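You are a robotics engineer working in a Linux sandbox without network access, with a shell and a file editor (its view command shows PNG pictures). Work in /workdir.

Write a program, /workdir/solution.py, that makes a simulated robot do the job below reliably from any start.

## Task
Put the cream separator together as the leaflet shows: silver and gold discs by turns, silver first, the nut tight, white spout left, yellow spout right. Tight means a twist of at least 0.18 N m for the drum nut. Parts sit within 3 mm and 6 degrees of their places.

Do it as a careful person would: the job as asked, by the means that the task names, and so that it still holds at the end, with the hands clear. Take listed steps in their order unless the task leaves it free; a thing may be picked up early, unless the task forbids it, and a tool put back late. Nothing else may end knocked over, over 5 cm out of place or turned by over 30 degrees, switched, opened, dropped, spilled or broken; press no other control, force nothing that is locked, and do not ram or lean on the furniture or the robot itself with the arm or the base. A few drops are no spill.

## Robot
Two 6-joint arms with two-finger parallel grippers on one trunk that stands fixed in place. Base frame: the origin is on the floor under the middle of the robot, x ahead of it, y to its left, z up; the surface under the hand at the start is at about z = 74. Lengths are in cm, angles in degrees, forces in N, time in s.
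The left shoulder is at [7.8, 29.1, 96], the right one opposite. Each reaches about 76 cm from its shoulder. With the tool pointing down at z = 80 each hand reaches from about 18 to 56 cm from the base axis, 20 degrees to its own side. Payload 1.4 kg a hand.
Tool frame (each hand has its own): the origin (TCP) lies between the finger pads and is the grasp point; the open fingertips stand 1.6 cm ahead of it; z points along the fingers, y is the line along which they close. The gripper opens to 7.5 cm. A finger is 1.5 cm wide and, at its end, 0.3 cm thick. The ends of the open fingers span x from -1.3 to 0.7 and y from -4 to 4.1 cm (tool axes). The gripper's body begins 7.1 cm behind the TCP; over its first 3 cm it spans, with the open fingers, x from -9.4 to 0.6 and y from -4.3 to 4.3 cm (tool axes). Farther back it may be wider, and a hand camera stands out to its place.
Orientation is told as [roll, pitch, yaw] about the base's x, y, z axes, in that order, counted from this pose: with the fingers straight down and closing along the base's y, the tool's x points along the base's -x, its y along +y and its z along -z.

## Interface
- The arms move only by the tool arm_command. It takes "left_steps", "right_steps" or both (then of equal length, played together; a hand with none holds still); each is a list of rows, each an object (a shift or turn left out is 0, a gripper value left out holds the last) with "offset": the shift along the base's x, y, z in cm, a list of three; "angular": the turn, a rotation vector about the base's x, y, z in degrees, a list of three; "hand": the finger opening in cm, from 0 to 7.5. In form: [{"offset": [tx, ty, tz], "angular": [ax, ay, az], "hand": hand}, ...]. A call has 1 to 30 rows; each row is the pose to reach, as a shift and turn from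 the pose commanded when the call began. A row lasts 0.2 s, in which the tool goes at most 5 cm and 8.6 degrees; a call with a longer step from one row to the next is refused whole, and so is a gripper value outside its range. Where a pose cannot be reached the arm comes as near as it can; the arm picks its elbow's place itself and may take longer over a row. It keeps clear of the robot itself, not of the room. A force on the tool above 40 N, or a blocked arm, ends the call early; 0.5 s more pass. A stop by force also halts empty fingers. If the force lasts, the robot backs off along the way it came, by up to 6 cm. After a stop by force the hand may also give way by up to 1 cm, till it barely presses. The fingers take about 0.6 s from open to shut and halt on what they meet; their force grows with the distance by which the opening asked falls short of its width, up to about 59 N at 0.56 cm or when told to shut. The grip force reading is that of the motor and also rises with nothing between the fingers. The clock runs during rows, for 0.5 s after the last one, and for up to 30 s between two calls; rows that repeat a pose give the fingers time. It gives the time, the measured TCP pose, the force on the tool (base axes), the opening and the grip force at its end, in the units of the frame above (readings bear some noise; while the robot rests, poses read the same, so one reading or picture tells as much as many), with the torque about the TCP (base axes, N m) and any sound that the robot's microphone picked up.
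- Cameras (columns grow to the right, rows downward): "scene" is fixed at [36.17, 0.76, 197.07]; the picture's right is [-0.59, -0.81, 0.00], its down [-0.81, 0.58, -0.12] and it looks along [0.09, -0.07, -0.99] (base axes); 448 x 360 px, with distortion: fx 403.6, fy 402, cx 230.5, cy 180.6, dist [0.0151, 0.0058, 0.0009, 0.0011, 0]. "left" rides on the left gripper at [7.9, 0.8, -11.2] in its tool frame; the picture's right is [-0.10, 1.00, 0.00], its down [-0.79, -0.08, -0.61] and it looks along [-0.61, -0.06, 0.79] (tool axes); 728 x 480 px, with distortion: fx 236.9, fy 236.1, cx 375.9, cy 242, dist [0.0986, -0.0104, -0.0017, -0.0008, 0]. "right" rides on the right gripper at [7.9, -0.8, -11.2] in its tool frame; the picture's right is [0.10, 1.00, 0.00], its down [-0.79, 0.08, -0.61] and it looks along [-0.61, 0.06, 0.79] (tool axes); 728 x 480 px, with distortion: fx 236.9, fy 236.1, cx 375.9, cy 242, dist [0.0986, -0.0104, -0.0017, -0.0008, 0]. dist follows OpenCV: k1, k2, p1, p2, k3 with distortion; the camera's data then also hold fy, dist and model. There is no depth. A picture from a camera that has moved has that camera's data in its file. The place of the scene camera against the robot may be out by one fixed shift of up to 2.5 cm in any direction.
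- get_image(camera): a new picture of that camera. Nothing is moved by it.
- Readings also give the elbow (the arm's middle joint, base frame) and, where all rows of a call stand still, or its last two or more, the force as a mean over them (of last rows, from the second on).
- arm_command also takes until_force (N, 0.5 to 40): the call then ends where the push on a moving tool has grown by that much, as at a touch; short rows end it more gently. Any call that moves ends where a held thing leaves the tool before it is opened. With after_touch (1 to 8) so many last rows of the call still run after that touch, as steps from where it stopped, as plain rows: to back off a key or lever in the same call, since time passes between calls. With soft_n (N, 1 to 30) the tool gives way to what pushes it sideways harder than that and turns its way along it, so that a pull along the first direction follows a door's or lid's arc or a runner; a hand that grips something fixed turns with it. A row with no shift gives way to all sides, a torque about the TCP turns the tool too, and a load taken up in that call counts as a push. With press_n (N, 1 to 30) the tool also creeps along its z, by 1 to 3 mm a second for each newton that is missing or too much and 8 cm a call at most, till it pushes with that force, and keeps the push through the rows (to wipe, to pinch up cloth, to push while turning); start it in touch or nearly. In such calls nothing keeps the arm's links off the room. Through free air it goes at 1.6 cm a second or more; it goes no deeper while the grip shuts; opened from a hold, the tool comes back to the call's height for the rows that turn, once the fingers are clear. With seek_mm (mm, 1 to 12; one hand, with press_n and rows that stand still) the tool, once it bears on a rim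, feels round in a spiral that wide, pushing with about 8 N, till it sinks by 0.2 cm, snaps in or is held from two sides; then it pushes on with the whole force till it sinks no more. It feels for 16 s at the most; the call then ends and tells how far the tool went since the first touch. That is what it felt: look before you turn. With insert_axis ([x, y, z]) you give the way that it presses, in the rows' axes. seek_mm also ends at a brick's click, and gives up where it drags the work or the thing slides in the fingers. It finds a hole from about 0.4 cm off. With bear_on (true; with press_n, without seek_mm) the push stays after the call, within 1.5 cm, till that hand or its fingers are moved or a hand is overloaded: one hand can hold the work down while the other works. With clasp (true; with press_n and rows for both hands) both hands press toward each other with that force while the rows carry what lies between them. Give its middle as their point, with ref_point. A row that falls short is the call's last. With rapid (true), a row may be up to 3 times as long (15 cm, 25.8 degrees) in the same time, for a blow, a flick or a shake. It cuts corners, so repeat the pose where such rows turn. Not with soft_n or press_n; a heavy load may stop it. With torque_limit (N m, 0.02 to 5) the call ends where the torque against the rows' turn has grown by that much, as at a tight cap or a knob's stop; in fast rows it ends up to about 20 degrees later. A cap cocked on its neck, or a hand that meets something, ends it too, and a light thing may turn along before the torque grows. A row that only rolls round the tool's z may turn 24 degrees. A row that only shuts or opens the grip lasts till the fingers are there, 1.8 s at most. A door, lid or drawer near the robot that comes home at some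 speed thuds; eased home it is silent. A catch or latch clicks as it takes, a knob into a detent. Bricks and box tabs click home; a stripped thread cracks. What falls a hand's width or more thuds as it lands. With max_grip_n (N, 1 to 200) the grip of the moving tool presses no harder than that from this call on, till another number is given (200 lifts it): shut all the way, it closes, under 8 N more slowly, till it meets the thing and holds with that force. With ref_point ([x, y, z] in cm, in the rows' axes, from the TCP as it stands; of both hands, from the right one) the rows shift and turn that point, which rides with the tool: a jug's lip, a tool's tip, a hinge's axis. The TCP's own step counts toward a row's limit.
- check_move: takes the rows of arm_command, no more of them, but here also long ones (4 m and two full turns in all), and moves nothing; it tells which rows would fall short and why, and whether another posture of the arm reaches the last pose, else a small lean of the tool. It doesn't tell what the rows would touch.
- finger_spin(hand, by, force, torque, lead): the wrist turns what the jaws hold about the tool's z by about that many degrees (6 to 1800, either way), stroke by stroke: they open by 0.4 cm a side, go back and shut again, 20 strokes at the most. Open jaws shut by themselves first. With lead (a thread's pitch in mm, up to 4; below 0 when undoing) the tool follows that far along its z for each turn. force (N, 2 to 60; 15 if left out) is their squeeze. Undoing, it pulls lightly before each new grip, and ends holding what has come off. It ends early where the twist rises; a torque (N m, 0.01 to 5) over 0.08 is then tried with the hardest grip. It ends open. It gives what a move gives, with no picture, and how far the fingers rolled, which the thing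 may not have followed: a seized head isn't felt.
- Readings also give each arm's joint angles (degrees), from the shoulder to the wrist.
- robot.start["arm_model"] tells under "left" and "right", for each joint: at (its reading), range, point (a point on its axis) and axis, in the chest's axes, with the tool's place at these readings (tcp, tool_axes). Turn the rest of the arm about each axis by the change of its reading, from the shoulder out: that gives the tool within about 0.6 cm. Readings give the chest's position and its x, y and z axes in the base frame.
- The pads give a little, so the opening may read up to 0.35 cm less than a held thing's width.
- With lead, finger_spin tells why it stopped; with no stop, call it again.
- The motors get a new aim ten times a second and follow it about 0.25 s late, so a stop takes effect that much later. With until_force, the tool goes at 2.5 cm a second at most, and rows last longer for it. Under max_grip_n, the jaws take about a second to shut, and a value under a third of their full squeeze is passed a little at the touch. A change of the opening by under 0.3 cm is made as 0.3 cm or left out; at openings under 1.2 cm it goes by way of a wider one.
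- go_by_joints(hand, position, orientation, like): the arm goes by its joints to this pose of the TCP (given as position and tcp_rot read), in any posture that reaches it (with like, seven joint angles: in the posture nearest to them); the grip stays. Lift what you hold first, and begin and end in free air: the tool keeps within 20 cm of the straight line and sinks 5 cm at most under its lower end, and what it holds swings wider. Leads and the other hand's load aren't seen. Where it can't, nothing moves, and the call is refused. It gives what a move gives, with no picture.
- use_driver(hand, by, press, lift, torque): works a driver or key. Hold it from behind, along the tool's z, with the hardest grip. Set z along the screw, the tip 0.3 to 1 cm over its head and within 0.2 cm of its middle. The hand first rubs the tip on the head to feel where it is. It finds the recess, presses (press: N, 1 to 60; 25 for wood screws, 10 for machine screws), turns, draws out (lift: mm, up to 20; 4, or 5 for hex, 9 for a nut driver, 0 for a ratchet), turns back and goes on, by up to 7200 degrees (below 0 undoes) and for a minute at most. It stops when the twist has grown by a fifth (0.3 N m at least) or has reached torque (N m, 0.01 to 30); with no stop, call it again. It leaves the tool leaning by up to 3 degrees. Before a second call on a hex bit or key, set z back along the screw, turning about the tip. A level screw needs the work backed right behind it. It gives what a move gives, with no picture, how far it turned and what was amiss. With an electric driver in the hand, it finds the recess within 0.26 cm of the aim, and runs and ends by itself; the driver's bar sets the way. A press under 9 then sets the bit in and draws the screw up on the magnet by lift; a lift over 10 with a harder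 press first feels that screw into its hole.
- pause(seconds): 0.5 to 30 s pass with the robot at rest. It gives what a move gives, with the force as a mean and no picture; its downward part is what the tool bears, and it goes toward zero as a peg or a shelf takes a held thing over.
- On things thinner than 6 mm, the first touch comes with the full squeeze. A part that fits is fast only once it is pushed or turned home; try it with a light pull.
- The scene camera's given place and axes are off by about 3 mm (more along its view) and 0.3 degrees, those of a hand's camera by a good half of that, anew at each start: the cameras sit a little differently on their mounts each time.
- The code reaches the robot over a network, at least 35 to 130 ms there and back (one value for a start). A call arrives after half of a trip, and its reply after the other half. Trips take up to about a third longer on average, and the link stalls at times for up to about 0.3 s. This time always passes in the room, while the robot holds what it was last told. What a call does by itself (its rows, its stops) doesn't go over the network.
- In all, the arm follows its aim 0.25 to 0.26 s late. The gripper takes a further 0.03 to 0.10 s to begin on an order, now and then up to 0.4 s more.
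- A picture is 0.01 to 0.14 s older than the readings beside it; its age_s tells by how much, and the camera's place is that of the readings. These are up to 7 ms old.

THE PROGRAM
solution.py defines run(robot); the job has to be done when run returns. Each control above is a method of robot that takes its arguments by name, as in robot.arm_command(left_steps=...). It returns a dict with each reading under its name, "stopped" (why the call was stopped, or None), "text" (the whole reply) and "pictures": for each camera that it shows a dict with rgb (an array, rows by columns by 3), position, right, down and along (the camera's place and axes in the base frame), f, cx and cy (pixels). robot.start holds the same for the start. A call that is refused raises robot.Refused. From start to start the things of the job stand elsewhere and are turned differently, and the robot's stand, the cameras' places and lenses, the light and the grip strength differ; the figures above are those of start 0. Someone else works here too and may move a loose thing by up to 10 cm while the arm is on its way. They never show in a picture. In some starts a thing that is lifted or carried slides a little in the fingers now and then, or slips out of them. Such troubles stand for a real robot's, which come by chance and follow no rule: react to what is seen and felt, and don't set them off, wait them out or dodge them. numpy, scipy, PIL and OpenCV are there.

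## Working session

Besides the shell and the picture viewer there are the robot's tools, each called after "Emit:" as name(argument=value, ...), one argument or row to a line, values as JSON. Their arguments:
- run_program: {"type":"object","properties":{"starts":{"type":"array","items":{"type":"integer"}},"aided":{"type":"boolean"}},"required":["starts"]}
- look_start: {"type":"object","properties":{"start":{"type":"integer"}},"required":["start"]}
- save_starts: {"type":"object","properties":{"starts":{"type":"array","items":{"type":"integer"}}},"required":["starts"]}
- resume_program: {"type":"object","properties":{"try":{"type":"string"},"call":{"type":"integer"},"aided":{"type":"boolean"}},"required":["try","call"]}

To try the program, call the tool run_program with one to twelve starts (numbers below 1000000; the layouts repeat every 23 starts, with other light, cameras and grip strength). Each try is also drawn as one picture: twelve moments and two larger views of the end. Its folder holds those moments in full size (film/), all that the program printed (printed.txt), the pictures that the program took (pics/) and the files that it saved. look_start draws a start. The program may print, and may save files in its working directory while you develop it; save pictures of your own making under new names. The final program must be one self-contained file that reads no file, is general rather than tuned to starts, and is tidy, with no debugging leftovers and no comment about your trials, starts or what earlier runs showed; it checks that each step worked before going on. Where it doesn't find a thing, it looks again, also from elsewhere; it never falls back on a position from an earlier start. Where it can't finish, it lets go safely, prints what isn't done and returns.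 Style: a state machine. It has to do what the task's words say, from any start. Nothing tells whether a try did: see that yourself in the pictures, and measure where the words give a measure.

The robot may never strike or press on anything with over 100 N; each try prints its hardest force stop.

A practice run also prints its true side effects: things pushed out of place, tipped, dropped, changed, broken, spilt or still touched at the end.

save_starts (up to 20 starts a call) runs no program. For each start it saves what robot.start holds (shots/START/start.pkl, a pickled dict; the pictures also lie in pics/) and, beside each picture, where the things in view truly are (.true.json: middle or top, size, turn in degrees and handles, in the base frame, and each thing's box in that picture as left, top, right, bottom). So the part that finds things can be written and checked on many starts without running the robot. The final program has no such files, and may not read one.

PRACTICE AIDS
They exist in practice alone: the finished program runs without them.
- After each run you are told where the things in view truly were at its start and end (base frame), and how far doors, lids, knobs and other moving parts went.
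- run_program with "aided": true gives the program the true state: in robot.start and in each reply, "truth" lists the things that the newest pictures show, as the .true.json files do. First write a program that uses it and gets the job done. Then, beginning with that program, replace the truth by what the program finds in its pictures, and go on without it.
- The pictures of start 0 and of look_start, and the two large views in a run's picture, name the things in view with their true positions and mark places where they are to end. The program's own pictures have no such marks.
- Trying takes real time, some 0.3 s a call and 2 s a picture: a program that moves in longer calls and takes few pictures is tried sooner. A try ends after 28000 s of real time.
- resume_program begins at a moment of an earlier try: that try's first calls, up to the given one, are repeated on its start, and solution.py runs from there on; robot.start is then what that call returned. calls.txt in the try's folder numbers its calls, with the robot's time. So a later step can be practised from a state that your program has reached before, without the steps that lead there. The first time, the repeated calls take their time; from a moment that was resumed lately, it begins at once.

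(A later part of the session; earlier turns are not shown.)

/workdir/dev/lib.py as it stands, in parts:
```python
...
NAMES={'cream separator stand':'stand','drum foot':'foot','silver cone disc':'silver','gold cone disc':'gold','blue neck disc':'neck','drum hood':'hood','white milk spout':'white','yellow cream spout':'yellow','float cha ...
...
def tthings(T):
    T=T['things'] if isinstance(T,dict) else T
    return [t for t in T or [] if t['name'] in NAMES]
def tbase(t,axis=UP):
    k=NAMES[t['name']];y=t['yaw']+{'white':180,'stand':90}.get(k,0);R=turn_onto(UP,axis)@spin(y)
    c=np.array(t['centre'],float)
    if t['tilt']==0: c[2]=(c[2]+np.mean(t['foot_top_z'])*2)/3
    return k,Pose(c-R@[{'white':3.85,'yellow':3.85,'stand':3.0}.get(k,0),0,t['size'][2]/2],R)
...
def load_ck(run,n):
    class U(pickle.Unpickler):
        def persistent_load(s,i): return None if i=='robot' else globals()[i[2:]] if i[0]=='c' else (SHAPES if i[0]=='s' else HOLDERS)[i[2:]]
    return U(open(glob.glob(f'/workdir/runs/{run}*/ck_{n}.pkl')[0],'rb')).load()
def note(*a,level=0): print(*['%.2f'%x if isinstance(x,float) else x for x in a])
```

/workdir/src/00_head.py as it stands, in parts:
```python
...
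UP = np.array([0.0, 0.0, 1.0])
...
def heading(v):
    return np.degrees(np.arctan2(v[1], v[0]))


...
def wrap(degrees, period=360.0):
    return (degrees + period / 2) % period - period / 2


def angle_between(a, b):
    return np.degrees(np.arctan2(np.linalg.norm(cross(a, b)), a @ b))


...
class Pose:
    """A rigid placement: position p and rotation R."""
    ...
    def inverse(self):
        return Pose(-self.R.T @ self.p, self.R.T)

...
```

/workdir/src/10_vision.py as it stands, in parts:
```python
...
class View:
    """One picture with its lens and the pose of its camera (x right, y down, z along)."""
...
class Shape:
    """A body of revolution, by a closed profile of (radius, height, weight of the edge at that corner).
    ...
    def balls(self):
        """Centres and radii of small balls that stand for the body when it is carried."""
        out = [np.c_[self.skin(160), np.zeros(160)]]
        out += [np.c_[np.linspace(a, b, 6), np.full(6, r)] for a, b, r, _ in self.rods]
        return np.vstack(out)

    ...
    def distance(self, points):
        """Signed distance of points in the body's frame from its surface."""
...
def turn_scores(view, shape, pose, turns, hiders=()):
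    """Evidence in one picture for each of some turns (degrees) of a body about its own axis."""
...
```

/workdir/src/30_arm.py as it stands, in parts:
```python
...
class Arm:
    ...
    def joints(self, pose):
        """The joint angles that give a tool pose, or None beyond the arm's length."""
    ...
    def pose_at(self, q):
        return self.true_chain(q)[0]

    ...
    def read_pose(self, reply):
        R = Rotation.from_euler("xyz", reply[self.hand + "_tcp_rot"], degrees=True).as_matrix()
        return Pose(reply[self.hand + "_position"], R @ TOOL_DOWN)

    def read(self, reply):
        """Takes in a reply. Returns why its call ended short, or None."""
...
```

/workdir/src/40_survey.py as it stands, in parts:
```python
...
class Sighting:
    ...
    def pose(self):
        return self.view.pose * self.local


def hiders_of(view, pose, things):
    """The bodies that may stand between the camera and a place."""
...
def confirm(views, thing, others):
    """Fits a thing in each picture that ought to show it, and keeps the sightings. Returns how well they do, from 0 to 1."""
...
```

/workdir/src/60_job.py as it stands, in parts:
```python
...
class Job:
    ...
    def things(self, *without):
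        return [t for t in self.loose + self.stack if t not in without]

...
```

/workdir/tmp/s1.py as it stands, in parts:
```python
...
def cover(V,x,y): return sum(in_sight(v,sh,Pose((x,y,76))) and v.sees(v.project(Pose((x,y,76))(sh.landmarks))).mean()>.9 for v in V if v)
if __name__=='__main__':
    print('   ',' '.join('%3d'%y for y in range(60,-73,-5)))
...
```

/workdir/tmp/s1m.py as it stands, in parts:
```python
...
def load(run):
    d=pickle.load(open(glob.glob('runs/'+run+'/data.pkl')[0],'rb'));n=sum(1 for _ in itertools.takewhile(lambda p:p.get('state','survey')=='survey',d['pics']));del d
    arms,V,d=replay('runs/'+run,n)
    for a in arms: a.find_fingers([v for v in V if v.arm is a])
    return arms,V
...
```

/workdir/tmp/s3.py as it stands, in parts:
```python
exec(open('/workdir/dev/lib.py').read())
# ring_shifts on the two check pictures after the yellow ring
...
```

View /workdir/tmp/a.png

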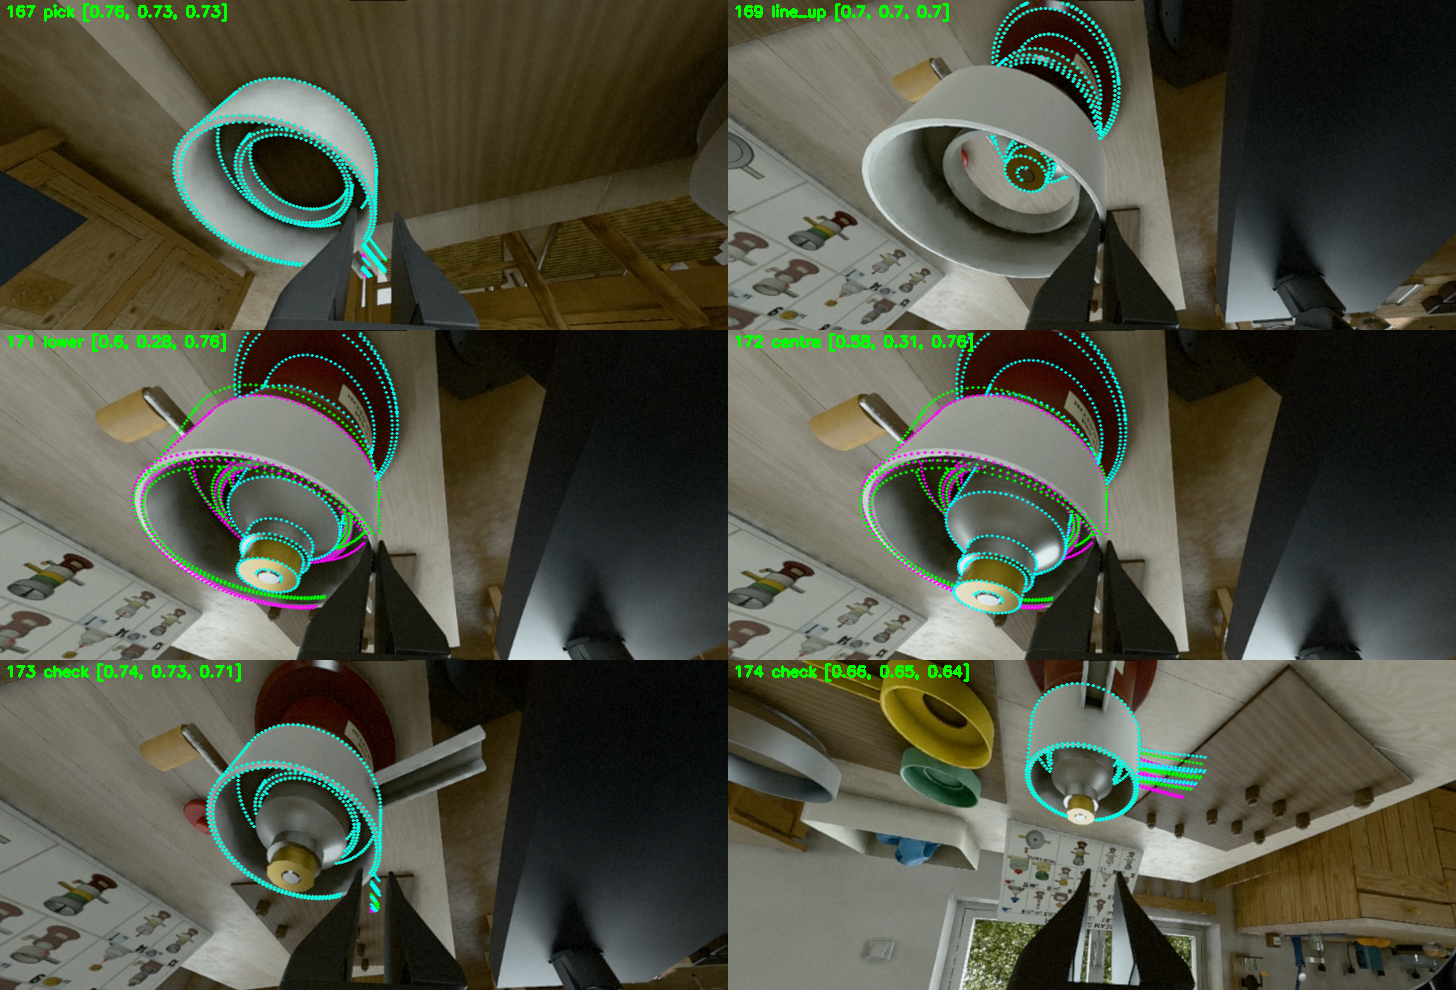

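```bash
cd /workdir; cat src/30_arm.py; ls runs | cut -c1-3 | sort | uniq -c; df -h /workdir | tail -1
```

```text
# ---------------------------------------------------------------- the arms

STIFFNESS = np.degrees([5, 5, 5, 0.5, 0.27, 0.17])    # N m per radian
PLAY = np.radians([0.03, 0.25, 0.14, 0.5, 0.46, 0.5])    # how far friction keeps each joint behind its command ...
GRIND = np.radians([0, 0, 0, 0.15, 0.1, 0])              # ... and how much farther for each N m that it bears
SAG = np.radians([0, 0, 0, 0.2, 0.3, 0])                 # how far it gives for each N m of the arm's own weight
MARGINS = np.radians([[5, 5], [5, 5], [44, 5], [3, 3], [12, 12], [4, 4]])
BORNE = np.array([[10], [8], [5], [8]]) * (np.arange(6) <= [[1], [2], [3], [5]])    # N of each link that each joint bears
DRIFT = np.radians(1.0)     # how far a joint's error can follow the posture in one row
FINGER_LINES = [[(0.49, 4.12, 1.53), (0.54, 4.53, -1.02), (0.54, 5.69, -3.82)],
                [(-0.56, 3.81, 1.63), (-2.17, 3.89, 0.24), (-3.76, 4.06, -1.12)]]
FINGERS = Shape([(0, 0, 0), (0.01, 0, 0), (0, 0.01, 0)], lines=[
    (np.multiply(a, (1, side, 1)), np.multiply(b, (1, side, 1)), 1.0)
    for line in FINGER_LINES for a, b in zip(line, line[1:]) for side in (-1, 1)])
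# Balls (x, z, radius) that make up a finger, and (x, y, z, radius) for the rest of the hand, in tool axes.
FINGER_BALLS = np.array([(0.55, 1.45, .15), (-0.3, 1.45, .15), (0.5, 0.5, .25), (-1.3, 0.5, .25), (0.3, -0.7, .4), (-1.3, -0.7, .4),
                         (-2.7, -0.8, .4), (0, -2.2, .65), (-2, -2.2, .65), (-4.1, -2.3, .65), (-0.3, -4, 1), (-2.4, -4, 1),
                         (-4.5, -4, 1), (-6.6, -4.3, 1), (-0.5, -6, 1.2), (-3, -6, 1.2), (-5.6, -6, 1.2), (-8.4, -5.4, 1.2)])
HAND_BALLS = np.array([(x, y, -8.6, 1.7) for x in (-1, -4.4, -7.8) for y in (-3.3, 0, 3.3)]
                      + [(-4.4, 0, -12, 3.3), (-4.4, 0, -16.7, 3.6), (1.5, 0, -12.2, 0.9), (4, 0, -12.2, 0.9),
                         (6.2, 0, -12.2, 1.1), (8.6, 0, -12.1, 2.3)])


def placed(balls, pose):
    return np.c_[pose(balls[:, :3]), balls[:, 3]]


def jacobian(tool, points, axes):
    """The tool's shift and turn per turn of each joint."""
    return np.vstack([np.cross(axes, tool.p - points).T, axes.T])


def turn_between(a, b, axis):
    """The angle about an axis from one vector to another."""
    return np.arctan2(axis @ cross(a, b), a @ b - (a @ axis) * (b @ axis))


class Arm:
    """One arm: its kinematics, how the true hand differs from the readings, and its motions."""

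    def __init__(self, robot, hand):
        self.robot, self.hand = robot, hand
        self.side = 1 if hand == "left" else -1
        start, model = robot.start, robot.start["arm_model"][hand]
        chest = Pose(start["chest position"], squared_up(start["chest axes"]))
        used = [i for i, (low, high) in enumerate(model["range"]) if high > low]
        self.home = np.radians(model["at"])[used]
        self.limits = np.radians(model["range"])[used] + MARGINS * [1, -1]
        self.points = chest(np.array(model["point"])[used])
        self.axes = unit(np.array(model["axis"])[used]) @ chest.R.T
        self.home_tool = chest * Pose(model["tcp"], squared_up(model["tool_axes"]))
        self.wrist = self.points[5] + self.axes[5] * ((self.points[4] - self.points[5]) @ self.axes[5])
        self.offsets, self.flex, self.shift = np.zeros(6), np.zeros(6), np.zeros(3)
        self.q = self.sent = self.joints(self.read_pose(start))
        self.adrift = False     # whether the commanded pose is in doubt
        self.opening, self.squeeze = start[hand + "_grip_width"], 0.0
        self.force, self.torque = np.zeros(3), np.zeros(3)
        self.lens = View(start["pictures"][hand], hand, 7.5)
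        self.mount = self.read_pose(start).inverse() * self.lens.pose
        self.lens.pose = Pose()
        self.load = self.hold = None    # the thing in the hand, and its pose in tool axes

    # ---- kinematics

    def chain(self, q):
        """The tool's pose, and each joint's point and axis, at some joint angles."""
        moved, points, axes = Pose(), [], []
        for point, axis, angle in zip(self.points, self.axes, q - self.home):
            points.append(moved(point))
            axes.append(moved.R @ axis)
            R = turn(axis * angle)
            moved = moved * Pose(point - R @ point, R)
        return moved * self.home_tool, np.array(points), np.array(axes)

    def joints(self, pose):
        """The joint angles that give a tool pose, or None beyond the arm's length."""
        (p1, p2, p3, p4, _, _), (a1, a2, _, _, a5, a6) = self.points, self.axes
        motion = pose * self.home_tool.inverse()
        d1 = turn_between(self.wrist - p1, motion(self.wrist) - p1, a1)
        back = turn(-a1 * d1)
        R = back @ motion.R
        sense = np.sign(a2 @ cross(a5, a6))
        d5 = np.arcsin(np.clip(sense * a2 @ R @ a6, -1, 1)) - np.arcsin(sense * a2 @ a6)
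        pitch = turn_between(turn(a5 * d5) @ a6, R @ a6, a2)
        d6 = turn_between(a5, (turn(a2 * pitch) @ turn(a5 * d5)).T @ R @ a5, a6)
        reach = back @ (motion(self.wrist) - p1) + p1 - turn(a2 * pitch) @ (self.wrist - p4) - p2
        upper, fore = p3 - p2, p4 - p3
        bend = (reach @ reach - upper @ upper - fore @ fore) / (2 * np.sqrt((upper @ upper) * (fore @ fore)))
        if abs(bend) > 1:
            return None
        bent = turn_between(upper, fore, a2)
        d3 = np.sign(bent) * np.arccos(bend) - bent
        d2 = turn_between(upper + turn(a2 * d3) @ fore, reach, a2)
        return wrap(self.home + [d1, d2, d3, pitch - d2 - d3, d5, d6], 2 * np.pi)

    @staticmethod
    def weight_torques(tool, points, axes):
        """About how hard the arm's own weight turns each joint (N m)."""
        centres = np.array([(points[1] + points[2]) / 2, (points[2] + points[3]) / 2, points[4], tool((-4.4, 0, -9))])
        levers = centres[:, None] - points
        return (BORNE * (levers[..., 0] * axes[:, 1] - levers[..., 1] * axes[:, 0])).sum(0) / 100

    def errors(self, q):
        """How far the joints truly are from some readings: by their zeros, their flex and a shift of the tool."""
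        chain = self.chain(q)
        return self.offsets + self.flex * self.weight_torques(*chain) + np.linalg.solve(jacobian(*chain), np.r_[self.shift, 0, 0, 0])

    def true_chain(self, q):
        return self.chain(q + self.errors(q))

    def pose_at(self, q):
        return self.true_chain(q)[0]

    @property
    def pose(self):
        return self.pose_at(self.q)

    def solve(self, pose, slack=0.0):
        """The readings at which the tool truly has a pose, or None if it can't get there."""
        true = q = self.joints(pose)
        for _ in range(8):
            if true is None or self.room(q) < -20:
                return None
            q, last = true - self.errors(np.clip(q, *(self.limits + [-0.05, 0.05]).T)), q
            if abs(q - last).max() < 0.002:
                break
        return q if self.room(q) > -slack else None

    def room(self, q):
        """Degrees to the nearest joint limit."""
        return np.degrees(min((q - self.limits[:, 0]).min(), (self.limits[:, 1] - q).min()))

    def outward(self, point):
        return heading(np.asarray(point) - self.points[0])

    def balls(self, q, opening=None, loaded=True):
        """Centres and radii of balls that cover the fingers, the hand, the forearm and the load."""
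        tool, points, _ = self.true_chain(q)
        x, z, r = FINGER_BALLS.T
        half = (self.opening if opening is None else opening) / 2
        hand = [np.c_[x, side * (half + r), z, r] for side in (-1, 1)] + [HAND_BALLS + [0, 0, 0, 0.5]]
        if loaded and self.load:
            hand.append(placed(self.load.shape.balls, self.hold))
        links = np.vstack([np.linspace(points[2], points[3], 5), points[4]])
        return np.vstack([placed(np.vstack(hand), tool), np.c_[links, np.full(6, 4.0)]])

    # ---- motion

    def read_pose(self, reply):
        R = Rotation.from_euler("xyz", reply[self.hand + "_tcp_rot"], degrees=True).as_matrix()
        return Pose(reply[self.hand + "_position"], R @ TOOL_DOWN)

    def read(self, reply):
        """Takes in a reply. Returns why its call ended short, or None."""
        self.q = self.joints(self.read_pose(reply))
        self.opening, self.squeeze = reply[self.hand + "_grip_width"], reply[self.hand + "_gripper_force"]
        self.force, self.torque = np.array(reply[self.hand + "_ft_force"]), np.array(reply[self.hand + "_torque"])
        stopped = reply.get("stopped") or next((key for key in reply if "out of reach" in key), None)
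        if stopped:
            self.sent, self.adrift = self.q, True
        return stopped

    def take_up(self):
        """In free air: commands the pose outright. Rows count from the last command, and their small errors add up."""
        pose = self.chain(self.sent)[0]
        angles = Rotation.from_matrix(pose.R @ TOOL_DOWN).as_euler("xyz", degrees=True)
        with suppress(self.robot.Refused):
            reply = self.robot.go_by_joints(hand=self.hand, position=pose.p.tolist(), orientation=angles.tolist(),
                                            like=np.insert(np.degrees(self.sent), 2, 0).tolist())
            self.adrift = False
            self.read(reply)

    def send(self, path, opening=None, hold=0, **options):
        """Plays a path of commanded joint angles. Returns why it was stopped, or None."""
        path = list(path) + [path[-1]] * hold
        for first in range(0, len(path), 30):
            origin, rows = self.chain(self.sent)[0], []
            for q in path[first:first + 30]:
                pose = self.chain(q)[0]
                rows.append({"offset": (pose.p - origin.p).tolist(), "angular": np.degrees(turn_vector(pose.R @ origin.R.T)).tolist()})
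                if opening is not None:
                    rows[-1]["hand"] = float(opening)
            reply = self.robot.arm_command(**{self.hand + "_steps": rows}, **options)
            self.sent = path[first:first + 30][-1]
            if stopped := self.read(reply):
                return stopped
        return None

    def steps(self, a, b, stride):
        """Joint angles from a (left out) to b, so close that the tool goes a stride (cm) at most in each step."""
        samples = np.linspace(a, b, 2 + int(abs(b - a).max() / 0.15))
        poses, drift = [self.chain(q)[0] for q in samples], abs(np.diff([self.errors(q) for q in samples], axis=0)).max()
        longest = max(max(np.linalg.norm(p.p - o.p), np.degrees(np.linalg.norm(turn_vector(p.R @ o.R.T))) / 2)
                      for p, o in zip(poses, poses[1:]))
        return list(np.linspace(a, b, int(np.ceil((len(poses) - 1) * max(longest / stride, drift / DRIFT) + 1e-6)) + 1)[1:])

    def follow(self, goals, stride=3.0, pull=np.zeros(6), **options):
        """Goes through some readings. The commands lead by each joint's friction, and by its give under the load and
        under a pull (N and N cm)."""
        path, at = [self.sent], self.q
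        for goal in goals:
            tool, points, axes = self.chain(goal)
            torques, own = pull @ jacobian(tool, points, axes) / 100, self.weight_torques(tool, points, axes)
            if self.load:
                torques += np.cross(axes, (tool * self.hold)(self.load.shape.middle) - points)[:, 2] * WEIGHTS.get(self.load.kind, 0) / 100
            friction = (PLAY + GRIND * abs(torques - own)) * np.clip((goal - at) / np.radians(0.15), -1, 1)
            lead = friction + torques / STIFFNESS - SAG * own
            for q in self.steps(at, goal, stride):
                path += self.steps(path[-1], q + lead, 4.0)
            at = goal
        return self.send(path[1:], **options)

    def line(self, pose, start=None):
        """Readings along the straight way to a pose."""
        start = start or self.pose
        size = max(np.linalg.norm(pose.p - start.p) / 2.5, np.degrees(np.linalg.norm(turn_vector(pose.R @ start.R.T))) / 8)
        goals = [self.solve(start.toward(pose, share), 2.5) for share in np.linspace(0, 1, int(size) + 2)[1:]]
        if any(q is None for q in goals):
            raise NoWay(f"the {self.hand} arm can't reach {np.round(pose.p, 1)}")
        return goals

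    def glide(self, pose, stride=1.0, **options):
        return self.follow(self.line(pose), stride, **options)

    def move(self, pose, stride=1.0, **options):
        """Goes straight to a pose, where nothing ought to stop it."""
        stopped = self.glide(pose, stride, **options)
        if stopped:
            raise Trouble(f"the {self.hand} arm was stopped: {stopped}")

    def settle(self, pose, tolerance=0.15, point=(0, 0, 0)):
        """Goes to a pose in free air, and again until a point in tool axes has got there."""
        for _ in range(3):
            self.move(pose, hold=1)
            if np.linalg.norm((self.pose(point) - pose(point)) * [1, 1, 0.5]) < tolerance:
                return

    def seek(self):
        """Presses down and feels round for a hole. Returns how far the tool sank after it first touched."""
        reply = self.robot.arm_command(**{self.hand + "_steps": [{}, {}]}, press_n=6, seek_mm=5, insert_axis=[0, 0, -1])
        self.read(reply)
        self.sent, self.adrift = self.q, True
        return -reply.get(f"the {self.hand} tool went since the first touch", (0, 0, 0))[2]

    def holds(self):
        """Whether the fingers still press on the load."""
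        return self.load is not None and self.squeeze > 4 and self.opening > max(0.1, 0.3 * PINCHES[self.load.kind].width)

    def grip(self, opening, force=200):
        """Opens or shuts the fingers; where a push from the side halts them, they get another go."""
        for _ in range(3):
            if not self.send([self.sent], opening, hold=1, max_grip_n=force):
                return

    def look(self):
        """A picture, with the camera placed as well as the arm knows it."""
        view = View(self.robot.get_image(camera=self.hand)["pictures"][self.hand], self.hand, self.opening)
        view.arm, view.q, view.pose = self, self.q, self.pose * self.mount
        return view

    def find_fingers(self, views):
        """Sets the camera's place on the hand from the open fingers in some pictures."""
        blend = copy.copy(views[0])
        rows = zip(*(view.tone for view in views))
        blend.tone = np.array([np.percentile(np.minimum(row, 0.6 * FINE), 70, axis=0).astype(np.int16) for row in rows])
        blend.free, blend.pose = np.ones_like(blend.free), self.mount
        fit = Fit(blend, [(FINGERS, Pose())], Pose(), spread(0.25, 0.25, 0.05, 0.05), turned=True, blurs=(4, 3, 2, 1.3, 1, 1))
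        if fit.match > 0.5:
            self.mount = fit.pose.inverse() * self.mount
        return fit
      1 002
      1 004
      1 005
      1 006
      3 007
      3 008
      2 009
      6 010
      2 011
      1 012
      1 013
      1 014
      1 015
      1 016
      1 017
      1 018
      1 019
      1 020
      1 021
      1 022
      1 023
      1 024
      1 025
      1 026
      1 027
      1 028
      1 029
      1 030
      1 031
      1 032
      3 033
      1 034
      6 035
      1 036
      1 037
      1 038
      1 039
      1 040
      6 041
      6 042
      6 043
      1 044
      1 045
      6 046
      6 047
      6 048
      1 049
      1 050
      6 051
     12 052
     12 053
     12 054
/dev/vda        252G   79G  2.8G  97% /
```

```bash
cd /workdir; du -sh runs/* | sort -h | tail -5; du -sh runs tmp shots old pics; du -sh runs/054_start131/* | sort -h | tail -5; df -h /workdir /tmp
```

```text
2.2G	runs/052_start115
2.3G	runs/052_start111
2.4G	runs/052_start106
2.4G	runs/052_start114
3.8G	runs/051_start103
77G	runs
370M	tmp
149M	shots
1.4M	old
4.0K	pics
7.9M	runs/054_start131/ck_181.pkl
7.9M	runs/054_start131/ck_85.pkl
9.3M	runs/054_start131/data.pkl
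104M	runs/054_start131/pics
219M	runs/054_start131/rgb.bin
Filesystem      Size  Used Avail Use% Mounted on
/dev/vda        252G   79G  2.8G  97% /
/dev/vda        252G   79G  2.8G  97% /
```

```bash
cd /workdir; du -sh runs/052_start115/* | sort -h | tail -4; du -sh runs/051_start103/* | sort -h | tail -3; for p in 00 01 02 03 04 050 051 052 053 054; do echo $p $(du -shc runs/$p* | tail -1); done
```

```text
14M	runs/052_start115/ck_135.pkl
14M	runs/052_start115/ck_51.pkl
14M	runs/052_start115/ck_81.pkl
192M	runs/052_start115/data.pkl
14M	runs/051_start103/ck_162.pkl
14M	runs/051_start103/ck_51.pkl
14M	runs/051_start103/ck_82.pkl
00 53M total
01 1.8G total
02 223M total
03 98M total
04 4.7G total
050 1.7M total
051 14G total
052 24G total
053 17G total
054 17G total
```

```bash
cd /workdir; rm -f runs/01*/ck_*.pkl runs/04*/ck_*.pkl runs/051*/ck_*.pkl
for d in runs/052_* runs/053_* runs/054_start1{27,28,29,30,32,34,35,36,38}; do first=$(grep -m1 "STATE choose" $d/log.txt | cut -d' ' -f1); for f in $d/ck_*.pkl; do [ "$f" != "$d/ck_$first.pkl" ] && rm $f; done; done; df -h /workdir | tail -1; du -sh runs
```

```text
/dev/vda        252G   16G   66G  20% /
14G	runsrm: cannot remove 'runs/052_start109/ck_*.pkl': No such file or directory
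```

```bash
cd /workdir; export OMP_NUM_THREADS=1 OPENBLAS_NUM_THREADS=1; cat > tmp/t1.py <<'E'
import sys;sys.path.insert(0,'/workdir/dev')
exec(open('/workdir/dev/lib.py').read())
def survey_views(run):
    r=glob.glob(f'/workdir/runs/{run}*')[0];d=pickle.load(open(r+'/data.pkl','rb'))
    n=[l.split()[0] for l in open(r+'/log.txt') if 'STATE choose' in l][0];job=load_ck(run,int(n));V=[];G={}
    arms={a.hand:a for a in job.arms}
    for p in d['pics']:
        if p['state']!='survey': break
        a=arms[p['cam']];v=View(p['pic'],p['cam'],p['opening']);v.q=a.joints(a.read_pose(p['read']));v.arm=a;v.pose=a.pose_at(v.q)*a.mount;V.append(v)
        for t in tthings(p['truth']): k,P=tbase(t);G[k]=P
    return job,V,G
if __name__=='__main__':
  for run in sys.argv[1:]:
    try: job,V,G=survey_views(run)
    except Exception as e: print(run,repr(e));continue
    T=job.things();out=[]
    for t in T:
        if t.kind in('white','yellow','stand') and t.kind in G:
            confirm(V,t,T);turns=np.arange(0,360,3.)
            S=[turn_scores(s.view,t.shape,Pose(s.pose.p,t.pose.R),turns,hiders_of(s.view,s.pose,[o for o in T if o is not t])) for s in t.sightings]
            sc=sum(S);best=turns[sc.argmax()];tr=wrap(G[t.kind].yaw-t.pose.yaw)
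            out.append('%s n%d err %.0f top %.0f next %.0f attrue %.0f'%(t.kind,len(S),tr,sc.max(),sc[abs(wrap(turns-best))>15].max(),sc[abs(wrap(turns-tr))<4].max()))
    print(run,' | '.join(out),flush=True)
E
python3 tmp/t1.py $(ls runs | grep -E "^05[34]") 2>&1 | cut -c1-220
```

```text
053_start109 yellow n9 err 1 top 440 next 10 attrue 440 | white n4 err -1 top 201 next -2 attrue 201 | stand n11 err -1 top 194 next 12 attrue 194
053_start116 yellow n12 err 1 top 480 next -6 attrue 480 | white n8 err 0 top 256 next -21 attrue 256 | stand n7 err 0 top 170 next -24 attrue 170
053_start117 yellow n10 err 1 top 469 next -26 attrue 469 | white n9 err 1 top 195 next -28 attrue 195 | stand n10 err -1 top 258 next 36 attrue 258
053_start118 yellow n9 err -1 top 439 next -9 attrue 439 | white n7 err -0 top 353 next 16 attrue 353 | stand n11 err -2 top 242 next 14 attrue 242
053_start119 yellow n9 err -1 top 401 next -15 attrue 401 | white n4 err 1 top 149 next -23 attrue 149 | stand n10 err -0 top 288 next 18 attrue 288
053_start120 yellow n9 err 1 top 427 next -17 attrue 427 | white n6 err 0 top 198 next -40 attrue 198 | stand n10 err -1 top 273 next 17 attrue 273
053_start121 yellow n9 err -1 top 361 next -14 attrue 361 | white n5 err 1 top 181 next -19 attrue 181 | stand n10 err 0 top 238 next 23 attrue 238
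053_start122 yellow n10 err 0 top 378 next -17 attrue 378 | white n11 err 2 top 322 next -53 attrue 322 | stand n10 err -1 top 201 next 5 attrue 201
053_start123 yellow n9 err -1 top 431 next -7 attrue 431 | white n5 err -0 top 202 next -26 attrue 202 | stand n11 err -1 top 213 next 15 attrue 213
053_start124 yellow n9 err -0 top 417 next -34 attrue 417 | white n5 err -0 top 205 next -7 attrue 205 | stand n12 err 1 top 222 next 8 attrue 222
053_start125 yellow n9 err 1 top 412 next -13 attrue 412 | white n7 err -1 top 353 next -1 attrue 353 | stand n8 err -1 top 233 next 12 attrue 233
053_start126 yellow n9 err 1 top 430 next -19 attrue 430 | white n8 err 1 top 223 next 49 attrue 223 | stand n9 err -0 top 272 next 2 attrue 272
054_start127 yellow n10 err 1 top 449 next -23 attrue 449 | white n6 err -0 top 288 next 6 attrue 288 | stand n9 err 1 top 258 next 26 attrue 258
054_start128 yellow n10 err 1 top 391 next -43 attrue 391 | white n7 err 1 top 197 next -50 attrue 197 | stand n10 err -1 top 219 next 14 attrue 219
054_start129 yellow n9 err 1 top 400 next -21 attrue 400 | white n7 err 0 top 381 next -19 attrue 381 | stand n7 err 1 top 175 next 0 attrue 175
054_start130 yellow n9 err -1 top 368 next -15 attrue 368 | white n7 err 0 top 326 next 14 attrue 326 | stand n11 err 1 top 258 next -4 attrue 258
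054_start131 yellow n10 err 2 top 406 next -10 attrue 406 | white n6 err -1 top 120 next -9 attrue 120 | stand n11 err -1 top 322 next 25 attrue 322
054_start132 yellow n9 err -2 top 407 next -19 attrue 407 | white n4 err -1 top 197 next -6 attrue 197 | stand n11 err -1 top 227 next 16 attrue 227
054_start133 yellow n10 err 0 top 439 next -16 attrue 439 | white n8 err 0 top 337 next -11 attrue 337 | stand n11 err 1 top 239 next 10 attrue 239
054_start134 yellow n10 err -0 top 372 next -72 attrue 372 | white n7 err 0 top 322 next -8 attrue 322 | stand n8 err 2 top 186 next 0 attrue 186
054_start135 yellow n9 err 1 top 325 next -5 attrue 325 | white n4 err 0 top 248 next -2 attrue 248 | stand n10 err 0 top 265 next 4 attrue 265
054_start136 yellow n9 err 0 top 481 next -36 attrue 481 | white n6 err -0 top 294 next 1 attrue 294 | stand n11 err -0 top 300 next 13 attrue 300
054_start137 yellow n9 err 2 top 414 next -11 attrue 414 | white n6 err 0 top 225 next -11 attrue 225 | stand n11 err -1 top 316 next 25 attrue 316
054_start138 yellow n10 err 1 top 456 next -33 attrue 456 | white n7 err -0 top 315 next 24 attrue 315 | stand n11 err -0 top 304 next 17 attrue 304
```

```bash
cd /workdir; export OMP_NUM_THREADS=1 OPENBLAS_NUM_THREADS=1; cat > tmp/t2.py <<'E'
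import sys
exec(open('/workdir/dev/lib.py').read())
run,kind=sys.argv[1:3]
d=pickle.load(open(glob.glob(f'/workdir/runs/{run}*')[0]+'/data.pkl','rb'));last=None
for i,p in enumerate(d['pics']):
    b=[(np.round(x[1],1).tolist(),round(heading(x[2][:,0])),round(angle_between(UP,x[2][:,2]))) for x in p['things'] if x[0]==kind]
    t=[(np.round(tbase(x)[1].p,1).tolist(),round(tbase(x)[1].yaw),x['tilt'],x['centre']) for x in tthings(p['truth']) if NAMES[x['name']]==kind]
    key=(str(np.round(b[0][0])) if b else '',b and b[0][1]//5,str(t) if t else (last[2] if last else ''))
    if key!=last: print(i,p['call'],p['state'],'held' if p['held'] and p['held'][0]==kind else '',b,t)
    last=key
E
python3 tmp/t2.py 054_start131 white | cut -c1-200
```

```text
0 3 survey  [] [([30.0, -46.4, 74.8], -88, 0, [30.1, -50.2, 77.6])]
26 59 move_stand  [([29.8, -46.5, 74.9], -87, 1)] [([30.0, -46.4, 74.8], -88, 0, [30.1, -50.2, 77.6])]
167 795 pick  [([29.9, -46.6, 74.9], -89, 1)] [([30.0, -46.4, 74.8], -88, 0, [30.1, -50.2, 77.6])]
168 800 pick held [] [([29.9, -46.2, 78.1], -90, 1, [29.9, -50.1, 80.9])]
169 804 line_up held [] [([34.0, -6.4, 93.6], 90, 4, [34.0, -2.5, 96.4])]
170 807 line_up held [] [([34.3, -5.8, 94.4], 91, 0, [34.2, -2.0, 97.2])]
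171 816 lower held [] [([34.4, -5.9, 86.6], 91, 0, [34.3, -2.1, 89.4])]
172 822 centre held [] [([34.4, -5.9, 85.2], 91, 0, [34.3, -2.1, 88.0])]
173 826 check  [([34.3, -6.1, 85.4], 93, 0)] [([34.3, -5.8, 85.0], -175, 0, [30.5, -6.1, 87.8])]
180 854 centre  [([34.3, -5.9, 85.4], 90, 0)] [([34.3, -5.9, 85.0], -175, 0, [30.5, -6.2, 87.8])]
193 899 pick  [([34.6, -6.1, 85.4], 90, 0)] [([34.3, -5.9, 85.0], -175, 0, [30.5, -6.2, 87.8])]
197 914 lower  [([34.5, -5.9, 85.4], 90, 0)] [([34.3, -5.9, 85.0], -175, 0, [30.5, -6.2, 87.8])]
205 948 centre  [([34.5, -6.0, 85.4], 90, 0)] [([34.4, -5.9, 85.2], -175, 1, [30.6, -6.2, 88.0])]
206 950 centre  [([34.8, -5.9, 85.4], 90, 0)] [([34.4, -5.7, 85.1], -176, 0, [30.6, -6.0, 87.9])]
207 952 centre  [([34.6, -5.9, 85.4], 90, 0)] [([34.4, -5.7, 85.0], -176, 0, [30.6, -6.0, 87.8])]
208 954 centre  [([34.5, -5.8, 85.4], 90, 0)] [([34.4, -5.7, 85.0], -176, 0, [30.6, -6.0, 87.8])]
211 962 gauge  [([34.6, -5.9, 85.4], 90, 0)] [([34.4, -5.7, 85.0], -176, 0, [30.6, -6.0, 87.8])]
212 965 gauge  [([34.4, -5.7, 85.4], 90, 0)] [([34.4, -5.7, 85.0], -176, 0, [30.6, -6.0, 87.8])]
213 969 pick  [([34.7, -6.0, 85.4], 90, 0)] [([34.4, -5.7, 85.0], -176, 0, [30.6, -6.0, 87.8])]
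217 989 check  [([34.5, -5.8, 85.4], 90, 0)] [([34.4, -5.7, 85.0], -176, 0, [30.6, -6.0, 87.8])]
```

```bash
cd /workdir; export OMP_NUM_THREADS=1 OPENBLAS_NUM_THREADS=1; cat > tmp/t3.py <<'E'
import sys
exec(open('/workdir/dev/lib.py').read())
run,a,b=sys.argv[1],int(sys.argv[2]),int(sys.argv[3])
d=pickle.load(open(glob.glob(f'/workdir/runs/{run}*')[0]+'/data.pkl','rb'))
for i in range(a,b+1):
    n,k,r=d['log'][i-1]
    h='left' if 'left_steps' in k or k.get('hand')=='left' else 'right'
    rows=k.get(h+'_steps')
    if n=='get_image': print(i,n,k);continue
    print(i,n,h,len(rows) if rows else '',(np.round(rows[-1].get('offset',0),2),np.round(rows[-1].get('angular',0),1),rows[-1].get('hand')) if rows else '','t',r['time'],r[h+'_position'],r[h+'_tcp_rot'],'F',r[h+'_ft_force'],'w',r[h+'_grip_width'],r[h+'_gripper_force'],r.get('stopped'),[x for x in r if 'sound' in x or 'heard' in x and r[x]],r.get('sound',''))
E
python3 tmp/t3.py 054_start131 815 828 | cut -c1-300
cat > tmp/t4.py <<'E'
import sys
exec(open('/workdir/dev/lib.py').read())
job=load_ck('054_start131',822);arm=job.arm;t=arm.load
print('hold',arm.hold.p,'tool in part',arm.hold.inverse().p,'az of tcp',heading(arm.hold.inverse().p),'tool axis',arm.hold.inverse().axis)
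for o in (0.35,1.0,1.55,2.4):
    b=arm.balls(arm.q,o,False);P=arm.pose*arm.hold;loc=P.inverse()(b[:,:3])
    rod=Shape([(0,0,0),(.01,0,0),(0,.01,0)],rods=t.shape.rods)
    print(o,(t.shape.distance(loc)-b[:,3]).min(),(rod.distance(loc)-b[:,3]).min())
E
python3 tmp/t4.py
```

```text
815 arm_command right 3 (array([ 0.1 , -0.11, -1.14]), array([-0.4, -0.4, -0.5]), None) t 1503.8 [29.18, -4.97, 92.32] [1.6, -11.8, 65.2] F [-0.9, 0.9, -1.1] w 0.35 55.1 None [] 
816 get_image {'camera': 'right'}
817 arm_command right 2 (array([-0.08,  0.09,  0.33]), array([ 0.7, -0.1,  0.2]), None) t 1505.7 [29.17, -4.96, 92.34] [1.5, -12.2, 65.2] F [1.4, 2.0, -0.9] w 0.35 54.7 None [] 
818 arm_command right 1 (array([ 0.  , -0.04, -0.56]), array([-0.4,  0.3,  0.1]), None) t 1506.5 [29.08, -5.0, 92.03] [1.5, -12.1, 65.2] F [-0.3, 0.3, -1.6] w 0.35 55.1 None [] 
819 arm_command right 1 (array([-0.01,  0.02, -0.37]), array([0.1, 0.1, 0.2]), None) t 1507.4 [29.14, -4.96, 91.65] [1.6, -11.8, 65.2] F [0.1, -0.3, 0.1] w 0.35 54.6 None [] 
820 arm_command right 1 (array([-0.  ,  0.01, -0.29]), array([ 0.1, -0.1, -0.2]), None) t 1508.2 [29.11, -4.93, 91.34] [1.6, -11.8, 65.2] F [-0.5, -0.5, -0.7] w 0.35 55.0 None [] 
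821 arm_command right 1 (array([ 0.01, -0.01, -0.4 ]), array([-0. ,  0. ,  0.2]), None) t 1509.1 [29.13, -4.98, 90.96] [1.6, -11.7, 65.1] F [0.4, 0.4, 0.0] w 0.35 55.4 None [] 
822 get_image {'camera': 'right'}
823 arm_command right 1 (array([-0.08, -0.16,  0.22]), array([-0.5,  0.2, -0.3]), None) t 1510.9 [29.18, -4.94, 90.98] [1.6, -11.9, 65.1] F [0.0, 0.5, -0.4] w 0.35 55.0 None [] 
824 arm_command right 2 (array([0., 0., 0.]), array([0., 0., 0.]), 1.5499999999999998) t 1511.9 [29.24, -4.93, 91.06] [1.6, -11.9, 65.1] F [-0.5, -1.7, 0.9] w 1.54 0.0 None [] 
825 arm_command right 8 (array([-0.49, -1.21,  5.07]), array([0.2, 0.3, 0.5]), None) t 1514.2 [28.84, -6.18, 95.83] [1.5, -11.8, 65.1] F [0.1, 0.0, -0.8] w 1.54 0.1 None [] 
826 get_image {'camera': 'right'}
827 arm_command right 15 (array([-4.29, -0.57,  7.93]), array([ 16.5, -24.1, -55.3]), None) t 1518.5 [24.39, -6.56, 104.02] [0.0, -39.6, 10.6] F [0.9, 0.9, 1.6] w 1.54 0.1 None [] 
828 get_image {'camera': 'right'}
hold [ 0.96 -5.64  5.52] tool in part [2.1  5.22 5.62] az of tcp 68.11932084982514 tool axis [ 0.21 -0.1  -0.97]
0.35 -0.049999998509883875 5.3963547270694106
1.0 0.27500001192092893 5.3003561099576855
1.55 0.549999988079071 5.230241702411473
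2.4 0.9734375238418579 5.109333568046941
```

```bash
cd /workdir; export OMP_NUM_THREADS=1 OPENBLAS_NUM_THREADS=1; python3 tmp/t2.py 054_start133 hood | cut -c1-200; grep -v -E "^\S+   " runs/054_start133/log.txt | sed -n '/pick hood/,$p' | cut -c1-160 | head -90; cat runs/054_start133/printed.txt | tail -30 | cut -c1-150
```

```text
0 3 survey  [] [([52.3, 20.7, 74.8], 81, 0, [52.3, 20.7, 78.4])]
26 59 move_stand  [([52.2, 20.8, 74.7], 0, 0)] [([52.3, 20.7, 74.8], 81, 0, [52.3, 20.7, 78.4])]
117 514 pick held [] [([52.3, 20.8, 78.0], 81, 0, [52.3, 20.8, 81.6])]
122 529 search  [([55.7, -5.0, 76.1], -17, 1)] []
125 537 pick  [([55.4, -4.8, 76.1], -17, 5)] []
126 543 pick held [] [([55.4, -5.1, 75.8], -15, 180, [55.4, -5.1, 79.4])]
127 546 line_up held [] [([34.3, -6.4, 92.0], -7, 175, [34.3, -6.4, 95.6])]
128 551 line_up held [] [([34.4, -6.2, 92.3], -7, 179, [34.4, -6.2, 95.9])]
129 553 line_up held [] [([34.2, -6.4, 92.3], -8, 177, [34.2, -6.4, 95.9])]
130 559 line_up held [] [([34.6, -6.1, 92.8], -11, 177, [34.6, -6.1, 96.4])]
131 566 line_up held [] [([34.7, -6.0, 92.2], -11, 178, [34.7, -6.0, 95.8])]
132 570 line_up held [] [([34.5, -6.1, 91.8], -11, 179, [34.5, -6.1, 95.4])]
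133 577 line_up held [] [([34.8, -6.0, 92.3], -10, 175, [34.8, -6.0, 95.9])]
134 581 line_up held [] [([34.4, -6.3, 92.0], -9, 179, [34.4, -6.3, 95.6])]
135 590 line_up held [] [([31.6, 19.6, 75.6], 20, 169, [31.6, 19.6, 79.2])]
136 605 search  [] [([53.2, 21.6, 74.8], 5, 180, [53.2, 21.6, 78.4])]
194 729 search  [([79.3, 19.5, 75.7], 5, 21)] [([53.2, 21.6, 74.8], 5, 180, [53.2, 21.6, 78.4])]
196 735 search  [] [([53.2, 21.6, 74.8], 5, 180, [53.2, 21.6, 78.4])]
258 869 search  [([78.3, 25.9, 75.9], 5, 20)] [([53.2, 21.6, 74.8], 5, 180, [53.2, 21.6, 78.4])]
503 pick hood left [52.23 20.77 74.72] tilt 20.00 
514 STATE carry 12 pic 118
515 STATE recover 12 pic 118
517 STATE choose 12 pic 118
517 STATE search 12 pic 118
526 refound hood [55.74 -5.01 76.09] [0.02 0.   1.  ] from [48.31  6.37 88.28]
531 STATE choose 12 pic 124
531 STATE pick 12 pic 124
531 pick hood right [55.67 -5.15 75.98] tilt 30.00 
543 STATE carry 12 pic 127
545 STATE line_up 12 pic 127
547 STATE lower 12 pic 128
548 STATE missed 12 pic 128
548 MISSED hood 0
550 STATE line_up 12 pic 128
554 STATE lower 12 pic 130
556 STATE missed 12 pic 130
556 MISSED hood 1
558 STATE line_up 12 pic 130
562 STATE lower 12 pic 131
563 STATE missed 12 pic 131
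563 MISSED hood 2
565 STATE line_up 12 pic 131
573 STATE lower 12 pic 133
574 STATE missed 12 pic 133
574 MISSED hood 3
576 STATE line_up 12 pic 133
583 STATE lower 12 pic 135
585 STATE missed 12 pic 135
585 MISSED hood 4
587 STATE line_up 12 pic 135
587 STATE recover 12 pic 135
587 STATE put_aside 12 pic 135
587 STATE carry 12 pic 135
589 STATE line_up 12 pic 135
591 STATE lower 12 pic 136
595 STATE recover 12 pic 136
595 STATE put_aside 12 pic 136
595 STATE set_down 12 pic 136
597 STATE recover 12 pic 136
600 STATE choose 12 pic 136
600 STATE search 12 pic 136
663 STATE recover 12 pic 165
665 STATE choose 12 pic 165
665 STATE search 12 pic 165
726 refound hood [79.29 19.54 75.65] [0.35 0.06 0.93] from [53.11 21.9  77.73]
731 STATE choose 12 pic 196
731 STATE recover 12 pic 196
733 STATE choose 12 pic 196
733 STATE search 12 pic 196
793 STATE recover 12 pic 225
795 STATE choose 12 pic 225
795 STATE search 12 pic 225
856 STATE recover 12 pic 254
858 STATE choose 12 pic 254
858 STATE search 12 pic 254
867 refound hood [78.29 25.87 75.88] [0.34 0.08 0.94] from [79.05 19.33 75.48]
871 STATE choose 12 pic 260
871 STATE recover 12 pic 260
873 STATE choose 12 pic 260
873 STATE finish 12 pic 260
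874 STATE report 12 pic 260
stand at [34.35 -6.01 74.09] 0.17 goal [34.  -5.5] strokes 5
pick: the neck isn't where it was
refound neck [42.41 26.89 74.98] [-0.01  0.    1.  ] from [36.78 28.67 74.93]
carry: the left arm was stopped on its way: stopped in row 9 (left hand): the held thing left the tool; the commanded pose is now the measured one
refound hood [55.74 -5.01 76.09] [0.02 0.   1.  ] from [48.31  6.37 88.28]
MISSED hood 0
MISSED hood 1
MISSED hood 2
MISSED hood 3
MISSED hood 4
line_up: the hood doesn't go onto its seat
lower: something is in the way of the hood
search: the hood wasn't found
refound hood [79.29 19.54 75.65] [0.35 0.06 0.93] from [53.11 21.9  77.73]
choose: the hood can't be gripped where it was seen
search: the hood wasn't found
search: the hood wasn't found
refound hood [78.29 25.87 75.88] [0.34 0.08 0.94] from [79.05 19.33 75.48]
choose: the hood can't be gripped where it was seen
Not done: hood, nut, white, yellow, chamber, float, bowl, plug, tightening the nut
calls 874 pics 260 cpu 1998 MB 320
```

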